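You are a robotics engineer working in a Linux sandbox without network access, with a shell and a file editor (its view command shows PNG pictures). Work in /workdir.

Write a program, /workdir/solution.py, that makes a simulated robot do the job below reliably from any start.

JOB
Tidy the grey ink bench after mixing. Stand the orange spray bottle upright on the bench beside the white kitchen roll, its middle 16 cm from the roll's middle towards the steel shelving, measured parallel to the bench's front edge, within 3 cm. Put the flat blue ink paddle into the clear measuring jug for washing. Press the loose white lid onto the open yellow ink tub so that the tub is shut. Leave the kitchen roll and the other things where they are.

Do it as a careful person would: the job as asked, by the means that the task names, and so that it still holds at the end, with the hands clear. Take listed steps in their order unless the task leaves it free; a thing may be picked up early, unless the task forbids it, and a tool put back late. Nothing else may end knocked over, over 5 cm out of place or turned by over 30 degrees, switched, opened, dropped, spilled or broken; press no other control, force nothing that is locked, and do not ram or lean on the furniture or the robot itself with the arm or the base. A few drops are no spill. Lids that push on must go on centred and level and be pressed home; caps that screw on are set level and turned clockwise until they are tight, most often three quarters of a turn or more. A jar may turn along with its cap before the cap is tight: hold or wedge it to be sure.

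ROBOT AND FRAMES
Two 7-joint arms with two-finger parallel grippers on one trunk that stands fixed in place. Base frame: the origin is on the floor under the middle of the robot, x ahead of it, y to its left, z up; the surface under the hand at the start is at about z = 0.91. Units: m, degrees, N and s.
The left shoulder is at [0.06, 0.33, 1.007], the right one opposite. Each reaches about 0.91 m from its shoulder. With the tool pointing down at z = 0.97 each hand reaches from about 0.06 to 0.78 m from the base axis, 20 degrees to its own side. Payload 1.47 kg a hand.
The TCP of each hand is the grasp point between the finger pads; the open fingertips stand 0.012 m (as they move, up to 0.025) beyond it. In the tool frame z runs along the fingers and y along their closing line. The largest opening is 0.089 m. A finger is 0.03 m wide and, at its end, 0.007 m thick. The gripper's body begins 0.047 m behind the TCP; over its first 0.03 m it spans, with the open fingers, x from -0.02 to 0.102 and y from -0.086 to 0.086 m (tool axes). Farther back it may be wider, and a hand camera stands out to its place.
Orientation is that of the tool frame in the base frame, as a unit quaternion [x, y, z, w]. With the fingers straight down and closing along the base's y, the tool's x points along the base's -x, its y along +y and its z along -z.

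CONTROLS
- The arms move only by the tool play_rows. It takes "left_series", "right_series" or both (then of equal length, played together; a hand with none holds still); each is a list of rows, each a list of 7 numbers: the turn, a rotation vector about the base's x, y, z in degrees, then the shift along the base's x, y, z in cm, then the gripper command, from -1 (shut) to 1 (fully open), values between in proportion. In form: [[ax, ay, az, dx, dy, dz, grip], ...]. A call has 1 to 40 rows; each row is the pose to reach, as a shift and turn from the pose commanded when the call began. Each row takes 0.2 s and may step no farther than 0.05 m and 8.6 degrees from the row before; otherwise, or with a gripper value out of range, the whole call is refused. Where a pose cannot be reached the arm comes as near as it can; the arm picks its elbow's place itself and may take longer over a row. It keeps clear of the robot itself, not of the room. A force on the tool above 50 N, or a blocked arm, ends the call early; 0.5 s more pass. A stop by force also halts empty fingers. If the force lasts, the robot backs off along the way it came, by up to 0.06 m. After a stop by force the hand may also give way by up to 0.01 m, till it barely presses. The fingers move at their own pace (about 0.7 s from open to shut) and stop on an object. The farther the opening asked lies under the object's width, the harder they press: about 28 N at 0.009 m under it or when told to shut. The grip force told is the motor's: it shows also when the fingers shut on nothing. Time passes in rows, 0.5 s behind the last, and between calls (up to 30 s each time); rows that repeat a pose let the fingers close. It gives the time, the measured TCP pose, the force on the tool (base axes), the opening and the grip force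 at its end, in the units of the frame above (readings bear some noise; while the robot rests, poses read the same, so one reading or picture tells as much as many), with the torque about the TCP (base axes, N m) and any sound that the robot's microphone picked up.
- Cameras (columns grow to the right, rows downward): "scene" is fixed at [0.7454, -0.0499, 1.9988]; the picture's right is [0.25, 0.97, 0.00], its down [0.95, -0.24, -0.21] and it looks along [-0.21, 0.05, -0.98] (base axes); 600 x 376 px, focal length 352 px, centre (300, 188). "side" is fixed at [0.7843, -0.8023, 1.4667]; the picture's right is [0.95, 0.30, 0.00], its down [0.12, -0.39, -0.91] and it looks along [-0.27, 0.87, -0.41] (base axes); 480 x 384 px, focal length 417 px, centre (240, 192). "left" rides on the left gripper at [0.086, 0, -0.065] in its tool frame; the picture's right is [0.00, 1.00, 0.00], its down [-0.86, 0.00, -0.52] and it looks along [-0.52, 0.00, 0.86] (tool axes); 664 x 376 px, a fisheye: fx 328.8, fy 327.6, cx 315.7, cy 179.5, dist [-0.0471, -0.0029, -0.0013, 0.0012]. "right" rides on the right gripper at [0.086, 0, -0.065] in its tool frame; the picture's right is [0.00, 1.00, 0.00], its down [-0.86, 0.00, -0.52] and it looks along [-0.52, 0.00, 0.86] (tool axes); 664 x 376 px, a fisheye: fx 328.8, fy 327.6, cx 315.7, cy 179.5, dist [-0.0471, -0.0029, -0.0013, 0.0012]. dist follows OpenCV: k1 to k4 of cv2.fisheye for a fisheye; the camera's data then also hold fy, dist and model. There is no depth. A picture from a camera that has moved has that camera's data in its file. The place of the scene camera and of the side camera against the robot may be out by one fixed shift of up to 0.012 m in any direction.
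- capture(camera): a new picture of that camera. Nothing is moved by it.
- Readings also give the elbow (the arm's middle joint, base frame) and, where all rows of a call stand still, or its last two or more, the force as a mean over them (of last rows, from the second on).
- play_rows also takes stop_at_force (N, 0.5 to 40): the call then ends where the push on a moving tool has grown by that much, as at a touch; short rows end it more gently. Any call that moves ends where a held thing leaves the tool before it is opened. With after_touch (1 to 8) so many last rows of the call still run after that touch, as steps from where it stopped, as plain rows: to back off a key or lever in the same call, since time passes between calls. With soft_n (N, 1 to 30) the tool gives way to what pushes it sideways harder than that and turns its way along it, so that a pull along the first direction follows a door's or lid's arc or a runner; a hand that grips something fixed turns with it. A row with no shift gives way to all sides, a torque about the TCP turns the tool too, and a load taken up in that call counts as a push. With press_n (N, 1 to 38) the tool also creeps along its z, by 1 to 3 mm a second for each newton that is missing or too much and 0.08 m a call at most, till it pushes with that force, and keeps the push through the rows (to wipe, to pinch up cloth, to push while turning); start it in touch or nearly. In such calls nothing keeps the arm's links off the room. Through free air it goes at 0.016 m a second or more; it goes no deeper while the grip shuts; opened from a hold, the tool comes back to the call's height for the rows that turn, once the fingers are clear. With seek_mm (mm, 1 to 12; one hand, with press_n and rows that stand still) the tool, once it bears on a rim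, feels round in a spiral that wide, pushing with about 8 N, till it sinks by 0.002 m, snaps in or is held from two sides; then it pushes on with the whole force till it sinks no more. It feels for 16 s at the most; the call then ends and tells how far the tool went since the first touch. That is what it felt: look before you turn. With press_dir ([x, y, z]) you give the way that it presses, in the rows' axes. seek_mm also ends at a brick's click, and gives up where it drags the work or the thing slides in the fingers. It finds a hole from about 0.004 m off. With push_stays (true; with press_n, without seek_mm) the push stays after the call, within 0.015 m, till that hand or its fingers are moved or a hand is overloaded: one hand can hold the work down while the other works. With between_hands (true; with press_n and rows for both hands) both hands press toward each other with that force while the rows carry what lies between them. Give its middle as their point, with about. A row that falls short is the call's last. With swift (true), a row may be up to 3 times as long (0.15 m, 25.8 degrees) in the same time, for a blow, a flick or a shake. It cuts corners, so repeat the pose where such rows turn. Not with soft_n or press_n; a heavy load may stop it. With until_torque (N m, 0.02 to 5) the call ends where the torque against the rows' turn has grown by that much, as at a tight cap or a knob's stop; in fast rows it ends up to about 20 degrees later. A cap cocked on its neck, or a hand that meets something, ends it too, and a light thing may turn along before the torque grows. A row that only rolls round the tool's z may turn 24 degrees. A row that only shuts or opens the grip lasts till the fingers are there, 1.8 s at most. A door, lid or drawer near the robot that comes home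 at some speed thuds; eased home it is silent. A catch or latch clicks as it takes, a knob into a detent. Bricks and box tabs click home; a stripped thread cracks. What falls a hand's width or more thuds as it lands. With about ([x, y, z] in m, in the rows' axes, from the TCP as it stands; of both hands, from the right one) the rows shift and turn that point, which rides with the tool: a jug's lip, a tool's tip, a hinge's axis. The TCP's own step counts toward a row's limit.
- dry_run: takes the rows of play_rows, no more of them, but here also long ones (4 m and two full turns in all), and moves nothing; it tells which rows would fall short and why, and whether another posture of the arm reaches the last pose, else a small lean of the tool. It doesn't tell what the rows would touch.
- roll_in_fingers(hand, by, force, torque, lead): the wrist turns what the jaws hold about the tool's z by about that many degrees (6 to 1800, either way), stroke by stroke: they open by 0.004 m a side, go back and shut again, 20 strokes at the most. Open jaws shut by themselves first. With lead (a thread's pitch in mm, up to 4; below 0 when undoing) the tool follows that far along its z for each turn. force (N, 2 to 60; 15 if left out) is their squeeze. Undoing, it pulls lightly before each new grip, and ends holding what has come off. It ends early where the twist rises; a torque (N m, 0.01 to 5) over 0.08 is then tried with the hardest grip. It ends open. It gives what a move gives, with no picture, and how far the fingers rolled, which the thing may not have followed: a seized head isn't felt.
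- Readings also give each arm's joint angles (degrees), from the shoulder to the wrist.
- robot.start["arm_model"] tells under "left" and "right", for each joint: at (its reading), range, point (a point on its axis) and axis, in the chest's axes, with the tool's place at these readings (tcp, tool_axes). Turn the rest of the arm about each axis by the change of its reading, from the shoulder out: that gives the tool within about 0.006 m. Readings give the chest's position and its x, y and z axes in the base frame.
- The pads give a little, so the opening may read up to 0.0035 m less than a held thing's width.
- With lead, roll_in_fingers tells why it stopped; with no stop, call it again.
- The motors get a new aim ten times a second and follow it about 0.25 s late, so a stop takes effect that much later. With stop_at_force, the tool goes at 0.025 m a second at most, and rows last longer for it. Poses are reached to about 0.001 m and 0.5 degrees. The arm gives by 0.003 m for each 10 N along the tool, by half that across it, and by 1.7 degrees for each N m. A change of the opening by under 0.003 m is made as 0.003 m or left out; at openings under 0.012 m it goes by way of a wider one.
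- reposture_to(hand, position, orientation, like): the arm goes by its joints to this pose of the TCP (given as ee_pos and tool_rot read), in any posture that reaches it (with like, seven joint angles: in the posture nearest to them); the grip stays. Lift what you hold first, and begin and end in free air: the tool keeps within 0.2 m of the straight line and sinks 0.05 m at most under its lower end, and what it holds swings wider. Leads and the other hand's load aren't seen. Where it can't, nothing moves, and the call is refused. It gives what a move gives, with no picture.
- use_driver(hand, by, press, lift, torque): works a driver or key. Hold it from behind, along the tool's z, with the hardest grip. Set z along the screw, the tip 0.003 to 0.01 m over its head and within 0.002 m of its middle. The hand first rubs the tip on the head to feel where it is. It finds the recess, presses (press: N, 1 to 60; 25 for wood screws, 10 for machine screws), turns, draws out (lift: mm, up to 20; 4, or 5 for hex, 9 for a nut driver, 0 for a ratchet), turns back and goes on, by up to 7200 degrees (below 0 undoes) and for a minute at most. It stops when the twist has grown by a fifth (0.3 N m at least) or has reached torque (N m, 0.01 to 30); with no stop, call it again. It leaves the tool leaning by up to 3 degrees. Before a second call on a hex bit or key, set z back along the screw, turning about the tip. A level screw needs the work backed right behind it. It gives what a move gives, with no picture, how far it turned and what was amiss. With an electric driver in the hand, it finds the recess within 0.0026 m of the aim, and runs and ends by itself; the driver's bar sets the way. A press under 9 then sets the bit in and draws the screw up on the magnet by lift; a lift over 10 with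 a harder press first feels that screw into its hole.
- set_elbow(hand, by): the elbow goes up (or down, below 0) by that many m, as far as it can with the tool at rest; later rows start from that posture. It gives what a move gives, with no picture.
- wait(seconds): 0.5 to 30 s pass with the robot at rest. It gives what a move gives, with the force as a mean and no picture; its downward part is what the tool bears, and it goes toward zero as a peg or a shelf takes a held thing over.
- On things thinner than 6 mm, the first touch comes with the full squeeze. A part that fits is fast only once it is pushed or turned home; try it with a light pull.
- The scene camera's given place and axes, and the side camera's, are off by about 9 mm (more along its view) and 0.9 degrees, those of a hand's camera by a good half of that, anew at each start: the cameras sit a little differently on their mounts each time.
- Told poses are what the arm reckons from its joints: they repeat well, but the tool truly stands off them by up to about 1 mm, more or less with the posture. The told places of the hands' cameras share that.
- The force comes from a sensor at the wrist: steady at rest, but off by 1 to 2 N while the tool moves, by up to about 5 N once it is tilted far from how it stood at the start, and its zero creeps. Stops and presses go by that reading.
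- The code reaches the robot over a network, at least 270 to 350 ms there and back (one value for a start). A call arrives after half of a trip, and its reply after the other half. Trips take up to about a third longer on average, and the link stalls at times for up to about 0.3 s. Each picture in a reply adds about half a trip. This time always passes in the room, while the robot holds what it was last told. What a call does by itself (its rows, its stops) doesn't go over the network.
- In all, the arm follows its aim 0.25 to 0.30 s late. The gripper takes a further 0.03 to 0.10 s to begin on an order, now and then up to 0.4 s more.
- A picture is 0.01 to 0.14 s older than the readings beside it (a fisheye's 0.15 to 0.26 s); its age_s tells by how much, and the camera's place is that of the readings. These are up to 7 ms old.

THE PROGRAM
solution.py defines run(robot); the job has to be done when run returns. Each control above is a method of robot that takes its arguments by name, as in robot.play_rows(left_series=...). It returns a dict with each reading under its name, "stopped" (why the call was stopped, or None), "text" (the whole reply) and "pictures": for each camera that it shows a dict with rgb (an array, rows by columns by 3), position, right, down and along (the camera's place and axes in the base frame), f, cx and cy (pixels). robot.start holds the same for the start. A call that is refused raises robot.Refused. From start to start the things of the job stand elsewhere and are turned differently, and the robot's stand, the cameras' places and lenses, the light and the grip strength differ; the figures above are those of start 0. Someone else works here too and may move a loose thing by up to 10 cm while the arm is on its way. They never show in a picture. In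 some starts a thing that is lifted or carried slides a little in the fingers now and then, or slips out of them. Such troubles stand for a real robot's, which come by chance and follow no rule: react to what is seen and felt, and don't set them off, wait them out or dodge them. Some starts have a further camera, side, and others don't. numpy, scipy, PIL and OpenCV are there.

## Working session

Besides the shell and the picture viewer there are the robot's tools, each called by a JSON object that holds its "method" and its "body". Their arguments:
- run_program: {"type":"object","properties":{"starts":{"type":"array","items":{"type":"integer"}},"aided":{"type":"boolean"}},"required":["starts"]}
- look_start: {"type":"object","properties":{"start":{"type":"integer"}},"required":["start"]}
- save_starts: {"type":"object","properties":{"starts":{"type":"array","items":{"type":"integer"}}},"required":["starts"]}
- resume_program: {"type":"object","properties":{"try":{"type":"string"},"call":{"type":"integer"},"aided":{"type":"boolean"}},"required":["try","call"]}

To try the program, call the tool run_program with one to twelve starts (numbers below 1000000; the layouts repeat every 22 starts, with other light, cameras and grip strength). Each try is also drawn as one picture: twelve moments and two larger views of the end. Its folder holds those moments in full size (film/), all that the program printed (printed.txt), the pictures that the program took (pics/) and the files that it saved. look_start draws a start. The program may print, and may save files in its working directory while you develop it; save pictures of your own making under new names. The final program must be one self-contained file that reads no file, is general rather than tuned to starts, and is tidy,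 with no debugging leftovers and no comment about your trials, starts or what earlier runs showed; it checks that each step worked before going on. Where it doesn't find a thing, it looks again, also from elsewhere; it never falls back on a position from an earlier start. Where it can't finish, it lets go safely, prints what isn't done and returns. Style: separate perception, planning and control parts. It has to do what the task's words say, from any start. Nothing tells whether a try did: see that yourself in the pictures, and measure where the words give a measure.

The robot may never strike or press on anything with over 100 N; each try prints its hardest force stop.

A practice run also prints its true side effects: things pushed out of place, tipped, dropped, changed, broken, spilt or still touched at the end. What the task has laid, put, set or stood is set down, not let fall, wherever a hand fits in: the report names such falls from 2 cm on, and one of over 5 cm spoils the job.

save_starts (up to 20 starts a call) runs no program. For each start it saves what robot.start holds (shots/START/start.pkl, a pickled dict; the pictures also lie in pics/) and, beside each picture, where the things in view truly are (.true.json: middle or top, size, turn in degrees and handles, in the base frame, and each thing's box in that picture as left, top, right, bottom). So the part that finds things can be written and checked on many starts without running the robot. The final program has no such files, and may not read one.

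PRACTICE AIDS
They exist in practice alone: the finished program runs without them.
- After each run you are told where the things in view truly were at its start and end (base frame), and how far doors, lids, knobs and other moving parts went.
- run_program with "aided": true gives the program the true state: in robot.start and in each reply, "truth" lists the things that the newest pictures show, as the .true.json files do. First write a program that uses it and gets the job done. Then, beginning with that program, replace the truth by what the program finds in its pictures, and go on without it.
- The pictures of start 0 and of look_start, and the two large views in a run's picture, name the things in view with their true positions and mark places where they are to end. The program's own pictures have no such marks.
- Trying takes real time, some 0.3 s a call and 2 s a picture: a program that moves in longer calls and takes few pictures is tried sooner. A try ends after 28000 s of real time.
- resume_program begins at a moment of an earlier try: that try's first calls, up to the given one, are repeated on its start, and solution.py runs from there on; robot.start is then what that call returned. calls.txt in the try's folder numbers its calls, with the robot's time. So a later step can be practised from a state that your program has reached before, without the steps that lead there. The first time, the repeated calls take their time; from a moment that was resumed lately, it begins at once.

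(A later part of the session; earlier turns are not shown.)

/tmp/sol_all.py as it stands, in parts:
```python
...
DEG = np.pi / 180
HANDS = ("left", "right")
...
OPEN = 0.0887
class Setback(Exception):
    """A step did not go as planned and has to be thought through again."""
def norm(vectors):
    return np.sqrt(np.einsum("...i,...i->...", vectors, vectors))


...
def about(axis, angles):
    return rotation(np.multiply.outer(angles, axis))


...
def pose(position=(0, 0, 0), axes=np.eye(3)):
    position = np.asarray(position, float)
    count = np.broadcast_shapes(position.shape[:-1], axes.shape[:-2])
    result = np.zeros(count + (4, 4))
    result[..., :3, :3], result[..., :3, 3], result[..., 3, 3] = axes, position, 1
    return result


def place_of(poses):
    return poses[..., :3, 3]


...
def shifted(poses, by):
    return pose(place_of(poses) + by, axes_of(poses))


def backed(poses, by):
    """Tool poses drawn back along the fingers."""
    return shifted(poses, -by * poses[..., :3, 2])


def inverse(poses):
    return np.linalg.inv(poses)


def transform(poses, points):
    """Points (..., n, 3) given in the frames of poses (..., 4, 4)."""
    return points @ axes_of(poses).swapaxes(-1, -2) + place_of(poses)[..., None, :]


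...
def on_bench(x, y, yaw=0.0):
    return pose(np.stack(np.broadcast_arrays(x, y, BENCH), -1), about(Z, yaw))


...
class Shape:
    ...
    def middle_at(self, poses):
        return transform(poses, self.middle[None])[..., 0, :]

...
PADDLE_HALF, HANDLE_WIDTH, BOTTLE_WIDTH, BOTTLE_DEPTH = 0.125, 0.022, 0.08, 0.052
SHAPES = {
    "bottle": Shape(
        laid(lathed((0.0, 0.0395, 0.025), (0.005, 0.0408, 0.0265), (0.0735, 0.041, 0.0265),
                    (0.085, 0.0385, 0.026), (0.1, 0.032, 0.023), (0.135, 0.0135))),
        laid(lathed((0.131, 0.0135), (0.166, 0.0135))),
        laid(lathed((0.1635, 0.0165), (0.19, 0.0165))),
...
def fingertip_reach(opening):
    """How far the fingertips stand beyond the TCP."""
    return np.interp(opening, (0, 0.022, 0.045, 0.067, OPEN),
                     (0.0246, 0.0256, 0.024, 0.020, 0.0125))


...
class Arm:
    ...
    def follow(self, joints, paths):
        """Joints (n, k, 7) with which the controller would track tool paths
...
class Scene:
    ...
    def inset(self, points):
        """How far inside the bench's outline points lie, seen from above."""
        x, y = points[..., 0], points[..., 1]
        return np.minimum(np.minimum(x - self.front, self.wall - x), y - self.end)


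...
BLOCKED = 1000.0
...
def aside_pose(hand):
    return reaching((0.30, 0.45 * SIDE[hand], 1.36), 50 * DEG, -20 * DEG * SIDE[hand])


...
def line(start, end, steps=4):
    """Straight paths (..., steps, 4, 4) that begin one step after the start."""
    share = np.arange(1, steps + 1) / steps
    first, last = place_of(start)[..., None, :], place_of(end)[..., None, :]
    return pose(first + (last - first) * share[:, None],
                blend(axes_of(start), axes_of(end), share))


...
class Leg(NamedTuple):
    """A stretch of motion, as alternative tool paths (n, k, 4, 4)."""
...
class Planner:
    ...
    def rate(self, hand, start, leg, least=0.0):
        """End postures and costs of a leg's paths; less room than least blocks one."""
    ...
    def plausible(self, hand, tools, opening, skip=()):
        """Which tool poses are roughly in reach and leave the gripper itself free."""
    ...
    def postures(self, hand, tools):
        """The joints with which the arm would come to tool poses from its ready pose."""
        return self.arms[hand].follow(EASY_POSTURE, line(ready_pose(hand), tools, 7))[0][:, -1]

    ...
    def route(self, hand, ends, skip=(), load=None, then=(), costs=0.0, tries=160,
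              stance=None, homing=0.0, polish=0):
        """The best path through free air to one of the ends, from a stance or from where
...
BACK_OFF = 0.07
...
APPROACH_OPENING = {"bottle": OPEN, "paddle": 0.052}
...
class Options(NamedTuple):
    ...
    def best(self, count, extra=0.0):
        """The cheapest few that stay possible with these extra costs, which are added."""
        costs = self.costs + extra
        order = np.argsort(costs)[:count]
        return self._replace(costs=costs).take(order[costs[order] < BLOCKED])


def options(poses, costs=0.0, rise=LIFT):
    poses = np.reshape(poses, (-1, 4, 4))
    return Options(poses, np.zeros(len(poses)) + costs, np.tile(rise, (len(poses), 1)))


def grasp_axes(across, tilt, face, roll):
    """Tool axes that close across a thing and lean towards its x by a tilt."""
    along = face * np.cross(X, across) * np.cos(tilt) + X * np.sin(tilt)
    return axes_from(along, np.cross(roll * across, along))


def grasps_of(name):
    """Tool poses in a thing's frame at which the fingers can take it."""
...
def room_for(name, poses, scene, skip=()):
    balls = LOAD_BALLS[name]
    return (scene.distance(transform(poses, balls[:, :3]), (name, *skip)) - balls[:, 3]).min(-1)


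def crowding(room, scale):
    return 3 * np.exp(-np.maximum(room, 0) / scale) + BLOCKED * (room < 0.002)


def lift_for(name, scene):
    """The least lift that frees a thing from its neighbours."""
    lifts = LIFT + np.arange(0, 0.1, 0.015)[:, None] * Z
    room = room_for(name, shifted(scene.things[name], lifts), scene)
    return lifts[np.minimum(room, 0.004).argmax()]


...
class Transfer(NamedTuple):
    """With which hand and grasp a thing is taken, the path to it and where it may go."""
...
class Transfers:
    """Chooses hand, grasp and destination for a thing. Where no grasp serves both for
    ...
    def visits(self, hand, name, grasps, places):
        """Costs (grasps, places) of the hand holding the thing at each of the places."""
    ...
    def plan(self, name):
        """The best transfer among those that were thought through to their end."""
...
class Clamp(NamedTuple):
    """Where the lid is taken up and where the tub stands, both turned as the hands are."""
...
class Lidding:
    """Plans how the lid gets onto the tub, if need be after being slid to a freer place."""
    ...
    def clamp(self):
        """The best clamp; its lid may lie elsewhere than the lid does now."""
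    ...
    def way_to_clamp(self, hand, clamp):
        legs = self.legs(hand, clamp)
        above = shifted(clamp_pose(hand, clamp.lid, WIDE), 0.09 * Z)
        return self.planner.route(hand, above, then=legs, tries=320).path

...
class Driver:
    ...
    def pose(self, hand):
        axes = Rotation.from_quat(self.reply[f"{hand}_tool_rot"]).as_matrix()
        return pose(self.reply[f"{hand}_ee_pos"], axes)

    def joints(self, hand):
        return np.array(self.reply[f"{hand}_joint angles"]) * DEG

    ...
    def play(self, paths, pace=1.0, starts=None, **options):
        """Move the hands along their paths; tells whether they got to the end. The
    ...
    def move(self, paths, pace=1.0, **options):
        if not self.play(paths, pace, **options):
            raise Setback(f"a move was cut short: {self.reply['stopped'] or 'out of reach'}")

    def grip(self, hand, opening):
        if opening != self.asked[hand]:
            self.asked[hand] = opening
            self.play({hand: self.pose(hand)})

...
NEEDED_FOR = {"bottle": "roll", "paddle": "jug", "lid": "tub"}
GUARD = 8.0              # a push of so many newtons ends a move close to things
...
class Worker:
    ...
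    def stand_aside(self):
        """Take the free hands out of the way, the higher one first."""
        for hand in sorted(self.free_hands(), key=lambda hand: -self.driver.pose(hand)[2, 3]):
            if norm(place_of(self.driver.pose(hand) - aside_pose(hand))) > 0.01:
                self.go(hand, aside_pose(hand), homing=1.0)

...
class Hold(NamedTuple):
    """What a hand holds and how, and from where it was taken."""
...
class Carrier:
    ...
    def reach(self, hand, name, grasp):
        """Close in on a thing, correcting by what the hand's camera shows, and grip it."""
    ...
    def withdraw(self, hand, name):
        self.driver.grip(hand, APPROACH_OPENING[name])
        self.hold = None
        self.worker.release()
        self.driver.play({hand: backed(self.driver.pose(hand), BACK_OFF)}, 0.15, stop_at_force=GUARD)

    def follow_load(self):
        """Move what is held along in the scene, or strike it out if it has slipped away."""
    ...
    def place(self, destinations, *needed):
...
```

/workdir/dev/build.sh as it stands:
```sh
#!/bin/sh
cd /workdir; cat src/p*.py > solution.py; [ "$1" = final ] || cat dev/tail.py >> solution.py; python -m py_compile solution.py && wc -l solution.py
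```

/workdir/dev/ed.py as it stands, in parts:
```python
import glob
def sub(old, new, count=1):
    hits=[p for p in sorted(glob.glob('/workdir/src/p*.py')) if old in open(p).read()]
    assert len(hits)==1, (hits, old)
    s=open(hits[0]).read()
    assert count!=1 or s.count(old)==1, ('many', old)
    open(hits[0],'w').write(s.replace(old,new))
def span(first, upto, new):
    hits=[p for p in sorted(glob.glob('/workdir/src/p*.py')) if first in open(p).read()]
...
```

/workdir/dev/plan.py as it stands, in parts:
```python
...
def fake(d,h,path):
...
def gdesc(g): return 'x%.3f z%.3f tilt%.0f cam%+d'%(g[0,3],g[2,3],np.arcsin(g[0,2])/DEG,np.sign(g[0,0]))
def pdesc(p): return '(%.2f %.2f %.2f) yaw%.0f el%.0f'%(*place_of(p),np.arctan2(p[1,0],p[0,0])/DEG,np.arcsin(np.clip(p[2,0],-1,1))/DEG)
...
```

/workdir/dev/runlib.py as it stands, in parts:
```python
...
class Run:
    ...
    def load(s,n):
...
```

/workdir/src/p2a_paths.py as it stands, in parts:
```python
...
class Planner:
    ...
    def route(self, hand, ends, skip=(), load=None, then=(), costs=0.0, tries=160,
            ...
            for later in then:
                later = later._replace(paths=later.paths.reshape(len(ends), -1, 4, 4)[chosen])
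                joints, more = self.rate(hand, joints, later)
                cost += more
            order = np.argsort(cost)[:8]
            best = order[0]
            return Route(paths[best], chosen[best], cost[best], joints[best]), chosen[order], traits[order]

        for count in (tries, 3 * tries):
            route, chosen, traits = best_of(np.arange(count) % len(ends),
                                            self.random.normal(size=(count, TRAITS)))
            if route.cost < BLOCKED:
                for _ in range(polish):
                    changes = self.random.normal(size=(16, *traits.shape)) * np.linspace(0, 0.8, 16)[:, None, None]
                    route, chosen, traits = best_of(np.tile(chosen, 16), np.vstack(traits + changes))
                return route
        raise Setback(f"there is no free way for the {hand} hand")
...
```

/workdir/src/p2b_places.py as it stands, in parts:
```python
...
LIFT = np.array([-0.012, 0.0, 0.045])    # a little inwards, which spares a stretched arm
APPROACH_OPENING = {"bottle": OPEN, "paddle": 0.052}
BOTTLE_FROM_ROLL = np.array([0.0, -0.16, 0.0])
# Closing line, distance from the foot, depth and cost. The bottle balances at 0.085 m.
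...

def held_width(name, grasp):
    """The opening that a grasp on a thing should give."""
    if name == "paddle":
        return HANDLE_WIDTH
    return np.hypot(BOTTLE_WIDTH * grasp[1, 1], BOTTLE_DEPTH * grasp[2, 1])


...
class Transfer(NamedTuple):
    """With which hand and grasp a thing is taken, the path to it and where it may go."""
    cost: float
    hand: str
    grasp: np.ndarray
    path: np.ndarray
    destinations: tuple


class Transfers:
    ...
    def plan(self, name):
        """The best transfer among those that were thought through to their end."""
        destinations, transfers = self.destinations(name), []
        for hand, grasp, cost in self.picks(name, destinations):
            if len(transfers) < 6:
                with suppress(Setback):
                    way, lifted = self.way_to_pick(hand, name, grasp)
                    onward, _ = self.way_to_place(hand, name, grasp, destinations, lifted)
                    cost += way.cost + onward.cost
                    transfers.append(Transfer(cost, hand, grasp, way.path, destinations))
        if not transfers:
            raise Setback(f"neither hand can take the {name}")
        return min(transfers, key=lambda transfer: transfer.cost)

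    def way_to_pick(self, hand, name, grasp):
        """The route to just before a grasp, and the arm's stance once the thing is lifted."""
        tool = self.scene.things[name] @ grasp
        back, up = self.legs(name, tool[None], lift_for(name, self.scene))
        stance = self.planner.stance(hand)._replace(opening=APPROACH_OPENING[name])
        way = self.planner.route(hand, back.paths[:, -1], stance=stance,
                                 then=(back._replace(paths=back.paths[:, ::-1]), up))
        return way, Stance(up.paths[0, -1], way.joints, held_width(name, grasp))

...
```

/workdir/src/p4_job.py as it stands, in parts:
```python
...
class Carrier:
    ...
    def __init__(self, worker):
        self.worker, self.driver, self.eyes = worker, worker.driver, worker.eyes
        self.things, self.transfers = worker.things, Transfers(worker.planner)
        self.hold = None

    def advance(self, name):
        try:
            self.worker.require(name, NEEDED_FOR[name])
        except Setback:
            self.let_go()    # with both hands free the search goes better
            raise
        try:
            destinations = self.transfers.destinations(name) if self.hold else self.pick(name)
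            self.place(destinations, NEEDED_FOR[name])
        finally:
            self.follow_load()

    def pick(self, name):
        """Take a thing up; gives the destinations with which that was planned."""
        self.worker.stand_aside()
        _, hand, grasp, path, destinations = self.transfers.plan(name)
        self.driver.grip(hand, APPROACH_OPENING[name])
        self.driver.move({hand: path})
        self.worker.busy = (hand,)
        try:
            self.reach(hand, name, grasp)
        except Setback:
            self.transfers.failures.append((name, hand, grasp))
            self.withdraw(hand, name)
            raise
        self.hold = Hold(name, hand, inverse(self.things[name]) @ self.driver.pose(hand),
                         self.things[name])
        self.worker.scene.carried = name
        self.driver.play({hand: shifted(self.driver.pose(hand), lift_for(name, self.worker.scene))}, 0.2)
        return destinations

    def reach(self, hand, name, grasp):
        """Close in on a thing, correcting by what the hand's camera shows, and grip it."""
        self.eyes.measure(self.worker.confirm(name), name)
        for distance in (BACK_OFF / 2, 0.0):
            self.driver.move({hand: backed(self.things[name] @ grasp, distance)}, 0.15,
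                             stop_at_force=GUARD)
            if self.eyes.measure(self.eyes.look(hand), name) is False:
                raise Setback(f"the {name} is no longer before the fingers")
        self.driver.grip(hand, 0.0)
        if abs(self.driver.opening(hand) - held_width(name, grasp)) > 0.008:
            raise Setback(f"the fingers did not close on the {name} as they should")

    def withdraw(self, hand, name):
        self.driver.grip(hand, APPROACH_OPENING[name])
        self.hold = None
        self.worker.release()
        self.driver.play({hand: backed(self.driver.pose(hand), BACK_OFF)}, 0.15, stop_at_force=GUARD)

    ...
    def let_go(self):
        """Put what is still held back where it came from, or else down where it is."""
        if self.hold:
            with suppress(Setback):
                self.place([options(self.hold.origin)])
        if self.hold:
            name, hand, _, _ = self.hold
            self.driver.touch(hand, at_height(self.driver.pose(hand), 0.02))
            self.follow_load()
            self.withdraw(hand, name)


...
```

View /workdir/shots/19/pics/000_scene.png

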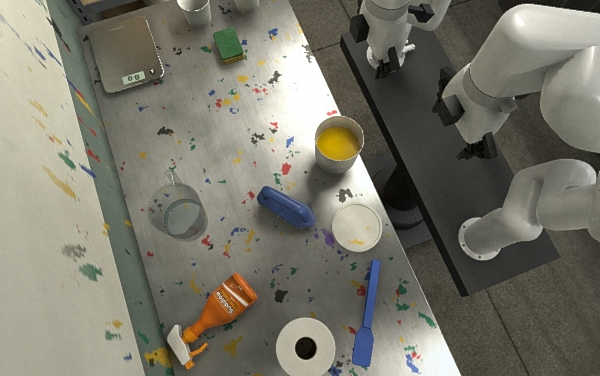

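```bash
cd /workdir/dev; cat > e4.py <<'E'
from ed import *
sub('''APPROACH_OPENING = {"bottle": OPEN, "paddle": 0.052}
''','''APPROACH_OPENING = {"bottle": OPEN, "paddle": 0.052, "neck": 0.042}
NECK, NECK_WIDTH = 0.148 * X, 0.027    # in the bottle's frame
''')
sub('''def held_width(name, grasp):''','''def neck_grasps():
    """Tool poses in the bottle's frame at which the fingertips can take its neck."""
    tilts, leans, rolls = np.array([*itertools.product(
        np.arange(-30, 31, 10) * DEG, np.arange(0, 360, 7.5) * DEG, (-1, 1))]).T
    axes = about(X, leans) @ grasp_axes(Y, tilts[:, None], 1, rolls[:, None])
    grasps = backed(pose(NECK, axes), fingertip_reach(NECK_WIDTH) - 0.008)
    return options(grasps, tilts ** 2)


def held_width(name, grasp):''')
sub('''    def way_to_pick(self, hand, name, grasp):''','''    def drag_ends(self):
        """Places to which the bottle can be dragged, rated by how well it is taken there."""
        here, random = self.scene.things["bottle"], self.planner.random
        neck = pose(transform(here, NECK[None])[0])
        moves = pose(random.uniform(-0.15, 0.15, (2000, 3)) * (1, 1, 0),
                     about(Z, random.normal(0, 12 * DEG, 2000)))
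        ends = neck @ moves @ inverse(neck) @ here
        room = room_for("bottle", line(here, ends, 10), self.scene)
        free = room.min(1) >= min(room_for("bottle", here, self.scene), 0.005)
        inside = self.scene.inset(SHAPES["bottle"].middle_at(ends)) > 0.14
        costs = crowding(room[:, -1], 0.015) + 10 * norm(place_of(moves)) + BLOCKED * ~(free & inside)
        ends, grasps = options(ends, costs).best(150), grasps_of("bottle")
        taking = [self.visits(hand, "bottle", grasps, ends) + grasps.costs[:, None] for hand in HANDS]
        return ends.best(6, np.min(taking, (0, 1)))

    def plan_drag(self):
        """How to drag the bottle by its neck to a handier place: the hand, the grasp,
        the path to that and the bottle's pose at the end."""
        here, opening = self.scene.things["bottle"], APPROACH_OPENING["neck"]
        ends, necks, drags = self.drag_ends(), neck_grasps(), []
        for hand in HANDS:
            usable = self.planner.plausible(hand, here @ necks.poses, opening)
            which, where = np.nonzero(np.outer(usable, ends.costs))
            first, last = here @ necks.poses[which], ends.poses[where] @ necks.poses[which]
            legs = [Leg(line(backed(first, BACK_OFF), first), opening, low=True)] + [
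                Leg(paths, opening, ("bottle",), low=True)
                for paths in (line(first, last), line(last, backed(last, BACK_OFF)))]
            with suppress(Setback):
                way = self.planner.route(hand, backed(first, BACK_OFF), then=legs, tries=400,
                                         costs=necks.costs[which] + ends.costs[where], polish=2)
                drags.append((way.cost, hand, necks.poses[which[way.index]], way.path,
                              ends.poses[where[way.index]]))
        if not drags:
            raise Setback("the bottle can be neither lifted nor dragged")
        return min(drags, key=lambda drag: drag[0])[1:]

    def way_to_pick(self, hand, name, grasp):''')
sub('''        for count in (tries, 3 * tries):''','''        for count in (tries, 3 * tries) if len(ends) else ():''')
E
python e4.py; cat > t5.py <<'E'
from far2 import *
from plan import fake,gdesc,pdesc
r=Run('027_start14'); r.load(22)
for h in HANDS: fake(r.d,h,r.pl.route(h,aside_pose(h),homing=1).path)
T=Transfers(r.pl)
for k in range(3):
    t=time.time(); e=T.drag_ends(); print([pdesc(p) for p in e.poses[:3]],e.costs,time.time()-t)
    N=neck_grasps(); print([r.pl.plausible(h,r.sc.things['bottle']@N.poses,.042).sum() for h in HANDS])
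    hand,g,path,end=T.plan_drag(); tool=r.sc.things['bottle']@g
    print(hand,gdesc(g),g[:3,2],tool[:3,2],tool[:3,0],pdesc(r.sc.things['bottle']),'->',pdesc(end),time.time()-t)
E
python t5.py
```

```text
['(0.71 0.15 0.94) yaw71 el-5', '(0.71 0.13 0.94) yaw77 el-5', '(0.71 0.14 0.94) yaw78 el-5'] [2.0479 2.0521 2.0982 2.1046 2.2229 2.2428] 2.5632236003875732
[np.int64(20), np.int64(0)]
left x0.145 z-0.016 tilt10 cam-1 [0.1736 0.3769 0.9098] [ 0.3853 -0.0484 -0.9215] [-0.2965 -0.9522 -0.074 ] (0.74 0.06 0.94) yaw69 el-5 -> (0.72 0.12 0.94) yaw90 el-5 6.37812066078186
['(0.71 0.13 0.94) yaw85 el-5', '(0.71 0.16 0.94) yaw70 el-5', '(0.70 0.15 0.94) yaw74 el-5'] [2.0596 2.0617 2.1573 2.1941 2.1993 2.2075] 3.6293623447418213
[np.int64(20), np.int64(0)]
left x0.145 z-0.016 tilt10 cam-1 [0.1736 0.3769 0.9098] [ 0.3853 -0.0484 -0.9215] [-0.2965 -0.9522 -0.074 ] (0.74 0.06 0.94) yaw69 el-5 -> (0.72 0.13 0.94) yaw90 el-5 8.114121198654175
['(0.71 0.14 0.94) yaw81 el-5', '(0.70 0.15 0.94) yaw73 el-5', '(0.71 0.17 0.94) yaw70 el-5'] [2.0391 2.1053 2.1325 2.1974 2.2003 2.2325] 2.9652411937713623
[np.int64(20), np.int64(0)]
left x0.145 z-0.016 tilt10 cam-1 [0.1736 0.3769 0.9098] [ 0.3853 -0.0484 -0.9215] [-0.2965 -0.9522 -0.074 ] (0.74 0.06 0.94) yaw69 el-5 -> (0.70 0.09 0.94) yaw80 el-5 9.1729416847229
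```

```bash
cd /workdir/dev; cat > e5.py <<'E'
from ed import *
sub('''def held_width(name, grasp):
    """The opening that a grasp on a thing should give."""
    if name == "paddle":
        return HANDLE_WIDTH
    return np.hypot(BOTTLE_WIDTH * grasp[1, 1], BOTTLE_DEPTH * grasp[2, 1])
''','''def part_at(name, grasp):
    return "neck" if name == "bottle" and grasp[0, 3] > 0.12 else name


def held_width(name, grasp):
    """The opening that a grasp on a thing should give."""
    return {"bottle": np.hypot(BOTTLE_WIDTH * grasp[1, 1], BOTTLE_DEPTH * grasp[2, 1]),
            "paddle": HANDLE_WIDTH, "neck": NECK_WIDTH}[part_at(name, grasp)]
''')
sub('''            with suppress(Setback):
                way = self.planner.route(hand, backed(first, BACK_OFF), then=legs, tries=400,
                                         costs=necks.costs[which] + ends.costs[where], polish=2)
                drags.append((way.cost, hand, necks.poses[which[way.index]], way.path,
                              ends.poses[where[way.index]]))
        if not drags:
            raise Setback("the bottle can be neither lifted nor dragged")
        return min(drags, key=lambda drag: drag[0])[1:]
''','''            with suppress(Setback):
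                way = self.planner.route(
                    hand, backed(first, BACK_OFF), then=legs, tries=400, polish=2,
                    costs=necks.costs[which] + ends.costs[where],
                    stance=self.planner.stance(hand)._replace(opening=opening))
                drags.append(Transfer(way.cost, hand, necks.poses[which[way.index]], way.path,
                                      ends.poses[where[way.index]]))
        if not drags:
            raise Setback("neither hand can take the bottle")
        return min(drags, key=lambda drag: drag.cost)
''')
sub('''        """How to drag the bottle by its neck to a handier place: the hand, the grasp,
        the path to that and the bottle's pose at the end."""''','''        """The best way to drag the bottle by its neck to a handier place."""''')
sub('''        """The best transfer among those that were thought through to their end."""''','''        """The best transfer among those that were thought through to their end. A bottle
        that no hand can lift is dragged."""''')
sub('''        if not transfers:
            raise Setback(f"neither hand can take the {name}")
''','''        if not transfers and name == "bottle":
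            return self.plan_drag()
        if not transfers:
            raise Setback(f"neither hand can take the {name}")
''')
sub('''    destinations: tuple
''','''    destinations: tuple    # groups of places; for a drag, the one pose in which it ends
''')
span('''        try:
            destinations =''','''    def reach(self''','''        try:
            destinations = self.transfers.destinations(name) if self.hold else self.pick(name)
            if part_at(name, self.hold.grasp) == "neck":
                self.drag(destinations)
            else:
                self.place(destinations, NEEDED_FOR[name])
        finally:
            self.follow_load()

    def pick(self, name):
        """Take hold of a thing; gives the destinations with which that was planned."""
        self.worker.stand_aside()
        _, hand, grasp, path, destinations = self.transfers.plan(name)
        self.opening = APPROACH_OPENING[part_at(name, grasp)]
        self.driver.grip(hand, self.opening)
        self.driver.move({hand: path})
        self.worker.busy = (hand,)
        try:
            self.reach(hand, name, grasp)
        except Setback:
            self.transfers.failures.append((name, hand, grasp))
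            self.withdraw(hand)
            raise
        tool, origin = self.driver.pose(hand), self.things[name]
        self.hold = Hold(name, hand, inverse(origin) @ tool, origin)
        self.worker.scene.carried = name
        if part_at(name, grasp) != "neck":
            self.driver.play({hand: shifted(tool, lift_for(name, self.worker.scene))}, 0.2)
        return destinations

    def drag(self, end):
        _, hand, grasp, _ = self.hold
        self.driver.play({hand: shifted(end @ grasp, 0.002 * Z)}, 0.12, stop_at_force=1.5 * GUARD)
        self.follow_load()
        self.withdraw(hand)

''')
sub('''    def withdraw(self, hand, name):
        self.driver.grip(hand, APPROACH_OPENING[name])''','''    def withdraw(self, hand):
        self.driver.grip(hand, self.opening)''')
sub("self.withdraw(hand, name)","self.withdraw(hand)",2)
sub('''            name, hand, _, _ = self.hold
            self.driver.touch''','''            hand = self.hold.hand
            self.driver.touch''')
sub('''        self.hold = None

    def advance''','''        self.hold, self.opening = None, OPEN    # how far the fingers open to come and go

    def advance''')
s=open('lg.sh').read()
s=s.replace("""-e 'review -> (\\[\\], \\[\\])'""","""-e 'moved=\\[\\], missing=\\[\\], unseen=\\[\\]'""")
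open('lg.sh','w').write(s)
E
python e5.py; cat lg.sh | cut -c1-200; ./build.sh; cat > t6.py <<'E'
from far2 import *
from plan import fake,gdesc,pdesc
r=Run('027_start12'); r.load(132)
for h in HANDS: fake(r.d,h,r.pl.route(h,aside_pose(h),homing=1).path)
L=Lidding(r.pl)
c=L.clamp(); print(pdesc(c.lid),pdesc(c.tub))
c=Clamp(on_bench(.5,.202,90*DEG),on_bench(.374,-.038,135*DEG))
print(L.costs(Clamp(c.lid[None],c.tub[None])))
for hand in HANDS:
    legs=L.legs(hand,Clamp(c.lid[None],c.tub[None])); q=r.pl.postures(hand,legs[0].paths[:,0]); print(hand,np.round(q/DEG))
    for leg in legs:
        q,cost=r.pl.rate(hand,q,leg); print('  ',np.round(q/DEG),cost)
    for k in range(3):
        try: p=L.way_to_clamp(hand,c); print(np.round(r.d.arms[hand].follow(r.d.joints(hand),p[None])[0][0,-1]/DEG))
        except Setback as e: print(e)
E
python t6.py
```

```text
#!/bin/sh
# compact log: lg.sh run [from to]
awk -v a=${2:-0} -v b=${3:-9999} '$1>=a && $1<=b' /workdir/runs/$1/log.txt | grep -v -e 'moved=\[\], missing=\[\], unseen=\[\]' -e 'changed by as much' -e ' relocate [a-z]*$' -e ' place $' | sed -E 's
2396 solution.py
(0.50 0.20 0.91) yaw90 el0 (0.37 -0.04 0.91) yaw135 el0
[1.7601]
left [[-23.  -7.  27. 119.   4.  67.  93.]]
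   [[-23.  -4.  28. 126.   2.  57.  94.]] [1.0966]
   [[-23.  -8.  28. 109.   4.  78.  94.]] [0.3545]
   [[-23. -18.  63. 108.  15.  88. 171.]] [1.1307]
   [[-18. -27.  51. 104.  21.  94. 166.]] [0.6642]
there is no free way for the left hand
there is no free way for the left hand
there is no free way for the left hand
right [[ 13.  43.  55.  67. -34.  86. 152.]]
   [[ 11.  44.  54.  76. -35.  77. 154.]] [0.3598]
   [[ 24.  46.  52.  46. -35. 100. 149.]] [0.4032]
   [[-70.  24. 111. 111. -15.  78.  91.]] [1.5931]
   [[-70.  18. 115.  96. -16.  92.  91.]] [1.2447]
[ 42.  33.   5.  62.  -3.  85. 137.]
[ 46.  33.  -1.  62.   0.  85. 135.]
[ 46.  33.  -1.  62.   0.  85. 135.]
```

```bash
cd /workdir; wc -l src/*; cat src/p0_geometry.py
```

```text
   357 src/p0_geometry.py
   205 src/p1a_views.py
   264 src/p1b_find.py
   145 src/p1c_eyes.py
   232 src/p2a_paths.py
   291 src/p2b_places.py
   155 src/p2c_lid.py
   133 src/p3a_state.py
   506 src/p4_job.py
  2288 total
"""Tidy the ink bench: stand the spray bottle beside the kitchen roll, put the
paddle into the measuring jug and press the lid onto the ink tub.

The file has five parts: geometry, perception, planning, control and the job.
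Lengths are in metres, angles in radians, poses are 4 x 4 matrices in the base
frame, and most functions work on whole arrays of points or poses at once.
"""
import copy
import itertools
from contextlib import suppress
from functools import cached_property
from typing import NamedTuple

import cv2
import numpy as np
from scipy.ndimage import map_coordinates
from scipy.optimize import least_squares
from scipy.spatial import ConvexHull
from scipy.spatial.transform import Rotation
from scipy.special import expit, ndtr

# =============================================================================
# Geometry: poses, the shapes of the things and the shape of the robot
# =============================================================================

X, Y, Z = np.eye(3)
DEG = np.pi / 180
HANDS = ("left", "right")
OTHER = {"left": "right", "right": "left"}
SIDE = {"left": 1.0, "right": -1.0}
BENCH = 0.91
OPEN = 0.0887


class Setback(Exception):
    """A step did not go as planned and has to be thought through again."""


def norm(vectors):
    return np.sqrt(np.einsum("...i,...i->...", vectors, vectors))


def unit(vectors):
    vectors = np.asarray(vectors, float)
    return vectors / (norm(vectors)[..., None] + 1e-12)


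def rotation(vectors):
    """Rotation matrices from rotation vectors."""
    vectors = np.asarray(vectors, float)
    matrices = Rotation.from_rotvec(vectors.reshape(-1, 3)).as_matrix()
    return matrices.reshape(vectors.shape + (3,))


def rotation_vector(matrices):
    vectors = Rotation.from_matrix(matrices.reshape(-1, 3, 3)).as_rotvec()
    return vectors.reshape(matrices.shape[:-1])


def about(axis, angles):
    return rotation(np.multiply.outer(angles, axis))


def axes_from(z, x):
    """The frame with this z axis whose x axis lies nearest to the given one."""
    z, x = np.broadcast_arrays(unit(z), np.asarray(x, float))
    y = unit(np.cross(z, x))
    return np.stack([np.cross(y, z), y, z], -1)


def pose(position=(0, 0, 0), axes=np.eye(3)):
    position = np.asarray(position, float)
    count = np.broadcast_shapes(position.shape[:-1], axes.shape[:-2])
    result = np.zeros(count + (4, 4))
    result[..., :3, :3], result[..., :3, 3], result[..., 3, 3] = axes, position, 1
    return result


def place_of(poses):
    return poses[..., :3, 3]


def axes_of(poses):
    return poses[..., :3, :3]


def shifted(poses, by):
    return pose(place_of(poses) + by, axes_of(poses))


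def backed(poses, by):
    """Tool poses drawn back along the fingers."""
    return shifted(poses, -by * poses[..., :3, 2])


def inverse(poses):
    return np.linalg.inv(poses)


def transform(poses, points):
    """Points (..., n, 3) given in the frames of poses (..., 4, 4)."""
    return points @ axes_of(poses).swapaxes(-1, -2) + place_of(poses)[..., None, :]


def seen_from(one_pose, points):
    return (points - place_of(one_pose)) @ axes_of(one_pose)


def on_bench(x, y, yaw=0.0):
    return pose(np.stack(np.broadcast_arrays(x, y, BENCH), -1), about(Z, yaw))


def at_height(poses, height):
    return shifted(poses, (BENCH + height - poses[..., 2, 3:]) * Z)


def combine(*sides):
    """Signed distance from the signed distances along perpendicular directions."""
    sides = np.array(np.broadcast_arrays(*sides))
    return np.sqrt((np.maximum(sides, 0) ** 2).sum(0)) + np.minimum(sides.max(0), 0)


def circle(count):
    angles = np.arange(count) * 2 * np.pi / count
    return np.c_[np.cos(angles), np.sin(angles), np.zeros(count)]


def lathed(*levels):
    """Corners of a round or oval piece, from (height, half width[, half depth]) levels."""
    return np.vstack([circle(32) * (level[1], level[-1], 0) + level[0] * Z for level in levels])


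def mirrored(*corners):
    """Corners of a piece that is symmetric about its xz plane."""
    return np.vstack([np.array(corners) * (1, y, 1) for y in (-1, 1)])


def block(xs, half_width, zs):
    return mirrored(*itertools.product(xs, [half_width], zs))


def laid(corners):
    """An upright piece laid down along x."""
    return corners[..., [2, 0, 1]]


class Shape:
    """A union of convex pieces; the plain ones don't have the thing's telling colour."""

    def __init__(self, *coloured, plain=()):
        self.coloured, self.pieces = len(coloured), coloured + plain
        self.planes = [np.unique(ConvexHull(piece).equations.round(6), axis=0)
                       for piece in self.pieces]
        self.corners = np.vstack(self.pieces)
        self.middle = (self.corners.min(0) + self.corners.max(0)) / 2
        self.radius = norm(self.corners - self.middle).max()

    def middle_at(self, poses):
        return transform(poses, self.middle[None])[..., 0, :]

    def distance(self, points):
        result = norm(points - self.middle) - self.radius
        near = result < 0.08
        result[near] = np.min([(points[near] @ planes[:, :3].T + planes[:, 3]).max(1)
                               for planes in self.planes], 0)
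        return result


# Round things and the brush have their origin on the bench, and the jug's x points
# to its handle. The bottle's x runs from its foot to its head and its y towards the
# trigger. The paddle's x runs from its middle to the blade and its y across it.

TUB_RADIUS, TUB_HEIGHT, INK_LEVEL = 0.061, 0.107, 0.068
LID_RADIUS, LID_HEIGHT = 0.065, 0.0095
ROLL_RADIUS, ROLL_HEIGHT = 0.056, 0.23
LID_SEAT = TUB_HEIGHT - 0.005
JUG_RADIUS, JUG_HEIGHT, JUG_FLOOR = 0.058, 0.145, 0.006
PADDLE_HALF, HANDLE_WIDTH, BOTTLE_WIDTH, BOTTLE_DEPTH = 0.125, 0.022, 0.08, 0.052

SHAPES = {
    "bottle": Shape(
        laid(lathed((0.0, 0.0395, 0.025), (0.005, 0.0408, 0.0265), (0.0735, 0.041, 0.0265),
                    (0.085, 0.0385, 0.026), (0.1, 0.032, 0.023), (0.135, 0.0135))),
        laid(lathed((0.131, 0.0135), (0.166, 0.0135))),
        laid(lathed((0.1635, 0.0165), (0.19, 0.0165))),
        laid(block((0.039, 0.044), 0.007, (0.156, 0.195))),
        laid(block((0.046, 0.0555), 0.007, (0.206, 0.22))),
        plain=(laid(block((-0.042, 0.046), 0.015, (0.19, 0.225))),)),
    "paddle": Shape(
        block((-PADDLE_HALF, 0.04), 0.011, (-0.005, 0.005)),
        mirrored(*[(x, y, z) for x, y in ((0.04, 0.011), (0.06, 0.022), (PADDLE_HALF, 0.022))
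                   for z in (-0.002, 0.002)])),
    "brush": Shape(
        mirrored(*[(x, y, z) for x, y in ((-0.08, 0.028), (0.045, 0.031), (0.081, 0.004))
                   for z in (0.018, 0.038)]),
        mirrored((-0.076, 0.015, 0.04), (-0.068, 0.015, 0.074), (-0.055, 0.009, 0.084),
                 (0.036, 0.009, 0.084), (0.05, 0.015, 0.072), (0.064, 0.015, 0.04)),
        plain=(block((-0.075, 0.06), 0.028, (0.0, 0.02)),)),
    "jug": Shape(
        lathed((0.0, 0.051), (JUG_HEIGHT, JUG_RADIUS + 0.002)),
        block((-0.072, 0.102), 0.014, (0.12, JUG_HEIGHT)),
        block((0.08, 0.102), 0.014, (0.04, JUG_HEIGHT))),
    "tub": Shape(lathed((0.0, 0.055), (TUB_HEIGHT, TUB_RADIUS))),
    "lid": Shape(lathed((0.0, LID_RADIUS), (LID_HEIGHT, LID_RADIUS))),
    "roll": Shape(lathed((0.0, ROLL_RADIUS), (ROLL_HEIGHT, ROLL_RADIUS))),
}

# The poses in which things come to rest, on a bench whose top is at zero.
FACES = pose(axes=about(X, np.array([0, np.pi])))
LYING = {"bottle": pose(0.032 * Z, about(Y, 5 * DEG)) @ FACES, "paddle": pose(0.0055 * Z) @ FACES}
RESTS = {"bottle": (*LYING["bottle"], pose(axes=about(Y, -90 * DEG))),
         "paddle": LYING["paddle"], "brush": (pose(),)}

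# Balls (x, y, z, radius) that cover what a hand may carry.
LOAD_BALLS = {
    "bottle": np.array(
        [(x, y, 0, 0.028) for x in (0.02, 0.05, 0.08) for y in (-0.016, 0.016)]
        + [(0.12, 0, 0, 0.026), (0.16, 0, 0, 0.02), (0.165, 0.042, 0, 0.013)]
        + [(0.207, y, 0, 0.021) for y in (-0.026, 0.008, 0.042)]),
    "paddle": np.array(
        [(x, 0, 0, 0.012) for x in np.arange(-0.115, 0.06, 0.03)]
        + [(x, y, 0, 0.012) for x in (0.08, 0.115) for y in (-0.012, 0.012)]),
    "lid": np.c_[circle(20) * (LID_RADIUS - 0.005) + 0.005 * Z, np.full(20, 0.006)],
}

# Balls (joint, x, y, z, radius) round the right arm's links; the left mirrors them.
LINK_BALLS = np.array([
    (0, 0, 0, -0.1, 0.06), (0, 0, 0, 0, 0.065),
    (1, 0, 0.09, 0, 0.06), (1, 0, 0.09, 0.08, 0.06), (1, 0, 0, 0.12, 0.06),
    (1, 0, 0, 0.2, 0.06), (2, 0, 0, -0.04, 0.06), (2, 0.0525, 0, 0, 0.065),
    (3, 0, -0.07, 0, 0.06), (3, -0.04, -0.07, 0.07, 0.06), (3, -0.0775, 0, 0.1, 0.055),
    (3, -0.0775, 0, 0.16, 0.055), (4, 0, -0.025, -0.135, 0.05), (4, 0, -0.055, -0.07, 0.045),
    (4, 0, -0.05, 0, 0.05), (5, 0, 0.005, 0, 0.055), (5, -0.076, 0, -0.012, 0.05),
    (5, -0.076, 0, 0.045, 0.05)])
FINGER_BALLS = 12
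CAMERA_IN_TOOL = pose((0.086, 0, -0.065), axes_from((-0.52, 0, 0.86), Y))


def fingertip_reach(opening):
    """How far the fingertips stand beyond the TCP."""
    return np.interp(opening, (0, 0.022, 0.045, 0.067, OPEN),
                     (0.0246, 0.0256, 0.024, 0.020, 0.0125))


def hand_balls(opening):
    """Balls round the gripper in the tool frame, those of the fingers first."""
    tip, half = fingertip_reach(opening), opening / 2
    balls = [(x * (0.015 - radius), y * (half + radius), tip - back, radius)
             for back, radius in ((0.004, 0.004), (0.02, 0.008), (0.04, 0.01))
             for x in (-1, 1) for y in (-1, 1)]
    for y in (-1, 1):
        balls += [(0, y * (half + 0.018), tip - 0.056, 0.017),               # knuckles
                  (0, y * (0.047 + 0.62 * half), tip - 0.078, 0.016),
                  (-0.012, y * 0.014, -0.057, 0.011), (0.012, y * 0.014, -0.057, 0.011),
                  (0, y * 0.028, -0.075, 0.027), (0, y * 0.024, -0.11, 0.033),  # body
                  (0, y * 0.018, -0.15, 0.042),
                  (-0.049, y * 0.009, -0.092, 0.012), (-0.049, y * 0.009, -0.114, 0.012)]
    balls += [(0.09, 0, -0.078, 0.026), (0.064, 0, -0.115, 0.026)]           # camera
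    return np.array(balls)


class Arm:
    """Kinematics of one arm, for many postures at once."""

    def __init__(self, hand, start):
        model = start["arm_model"][hand]
        chest = pose(start["chest position"], np.array(start["chest axes"]).T)
        points = transform(chest, np.array(model["point"] + [model["tcp"]]))
        axes = unit(model["axis"]) @ axes_of(chest).T
        tool = axes_of(chest) @ np.array(model["tool_axes"]).T
        for i, reading in enumerate(model["at"]):
            undo = rotation(-axes[i] * reading * DEG)
            points[i + 1:] = (points[i + 1:] - points[i]) @ undo.T + points[i]
            axes[i + 1:] = axes[i + 1:] @ undo.T
            tool = undo @ tool
        self.shoulder, self.links, self.axes = points[0], np.diff(points, axis=0), axes
        self.tool = axes_from(tool[:, 2], tool[:, 0])
        self.cross = np.cross(np.eye(3), axes[:, None])
        self.limits = np.array(model["range"]).T * DEG
        self.link_balls = LINK_BALLS * (1, 1, -SIDE[hand], 1, 1)

    def frames(self, joints):
        """Places (n, 8, 3) and axes (n, 8, 3, 3) of the seven joints and the tool."""
        sin, cos = np.sin(joints)[..., None, None], np.cos(joints)[..., None, None]
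        turns = np.eye(3) + sin * self.cross + (1 - cos) * (self.cross @ self.cross)
        places, axes = [np.tile(self.shoulder, (len(joints), 1))], [turns[:, 0]]
        for i in range(7):
            places.append(places[-1] + axes[-1] @ self.links[i])
            axes.append(axes[-1] @ (turns[:, i + 1] if i < 6 else self.tool))
        return np.stack(places, 1), np.stack(axes, 1)

    def follow(self, joints, paths):
        """Joints (n, k, 7) with which the controller would track tool paths
        (n, k, 4, 4), moving them as little as it can, and by how much it misses."""
        joints = np.broadcast_to(joints, (len(paths), 7))
        postures, misses = [], []
        for targets in paths.swapaxes(0, 1):
            for _ in range(3):
                places, axes = self.frames(joints)
                turn = np.cross(axes[:, 7], axes_of(targets), axis=1).sum(2) / 2
                error = np.hstack([place_of(targets) - places[:, 7], 0.25 * turn])
                spin = np.einsum("nijk,ik->nij", axes[:, :7], self.axes)
                sweep = np.cross(spin, places[:, 7:] - places[:, :7])
                jacobian = np.concatenate([sweep, 0.25 * spin], 2)
                gram = jacobian.swapaxes(1, 2) @ jacobian + 2e-5 * np.eye(6)
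                step = (jacobian @ np.linalg.solve(gram, error[..., None]))[..., 0]
                joints = joints + step / np.maximum(1, norm(step) / 0.5)[:, None]
            postures.append(joints)
            misses.append(norm(error))
        return np.stack(postures, 1), np.stack(misses, 1)

    def balls(self, joints, opening):
        """Centres (n, m, 3) and radii (m) of the balls round the hand, then the arm."""
        places, axes = self.frames(joints)
        hand = hand_balls(opening)
        balls = np.vstack([hand, self.link_balls[:, 1:]])
        link = np.r_[np.full(len(hand), 7), self.link_balls[:, 0]].astype(int)
        offsets = np.einsum("nmij,mj->nmi", axes[:, link], balls[:, :3])
        return places[:, link] + offsets, balls[:, 3]


def raised(lids):
    """Whether lids are up at the tub's rim rather than down on the bench."""
    return bool(np.all(lids[..., 2, 3] > BENCH + TUB_HEIGHT / 2))


class Scene:
    """What is known of the bench and of the things on it."""

    def __init__(self):
        self.things, self.carried = {}, None
        self.front = self.wall = self.end = None

    def resting(self):
        return [name for name in self.things if name != self.carried]

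    def distance(self, points, skip=()):
        """How far points are from the furniture and the things, the bench top apart."""
        x, y, z = np.moveaxis(points, -1, 0)
        if self.front is None:
            return np.minimum(combine(0.2 - x, z - BENCH - ROLL_HEIGHT - 0.03), 0.82 - x)
        shelving = combine(self.front + 0.15 - x, y - self.end)
        sundries = combine(self.front - x, y - self.end - 0.27, z - BENCH - 0.095)
        result = np.minimum(self.wall - x, np.minimum(shelving, sundries))
        for name, where in self.things.items():
            if name not in skip:
                result = np.minimum(result, SHAPES[name].distance(seen_from(where, points)))
        return result

    def covered(self):
        """Whether the lid lies on the tub."""
        return {"tub", "lid"} <= set(self.resting()) and raised(self.things["lid"])

    def inset(self, points):
        """How far inside the bench's outline points lie, seen from above."""
        x, y = points[..., 0], points[..., 1]
        return np.minimum(np.minimum(x - self.front, self.wall - x), y - self.end)
```

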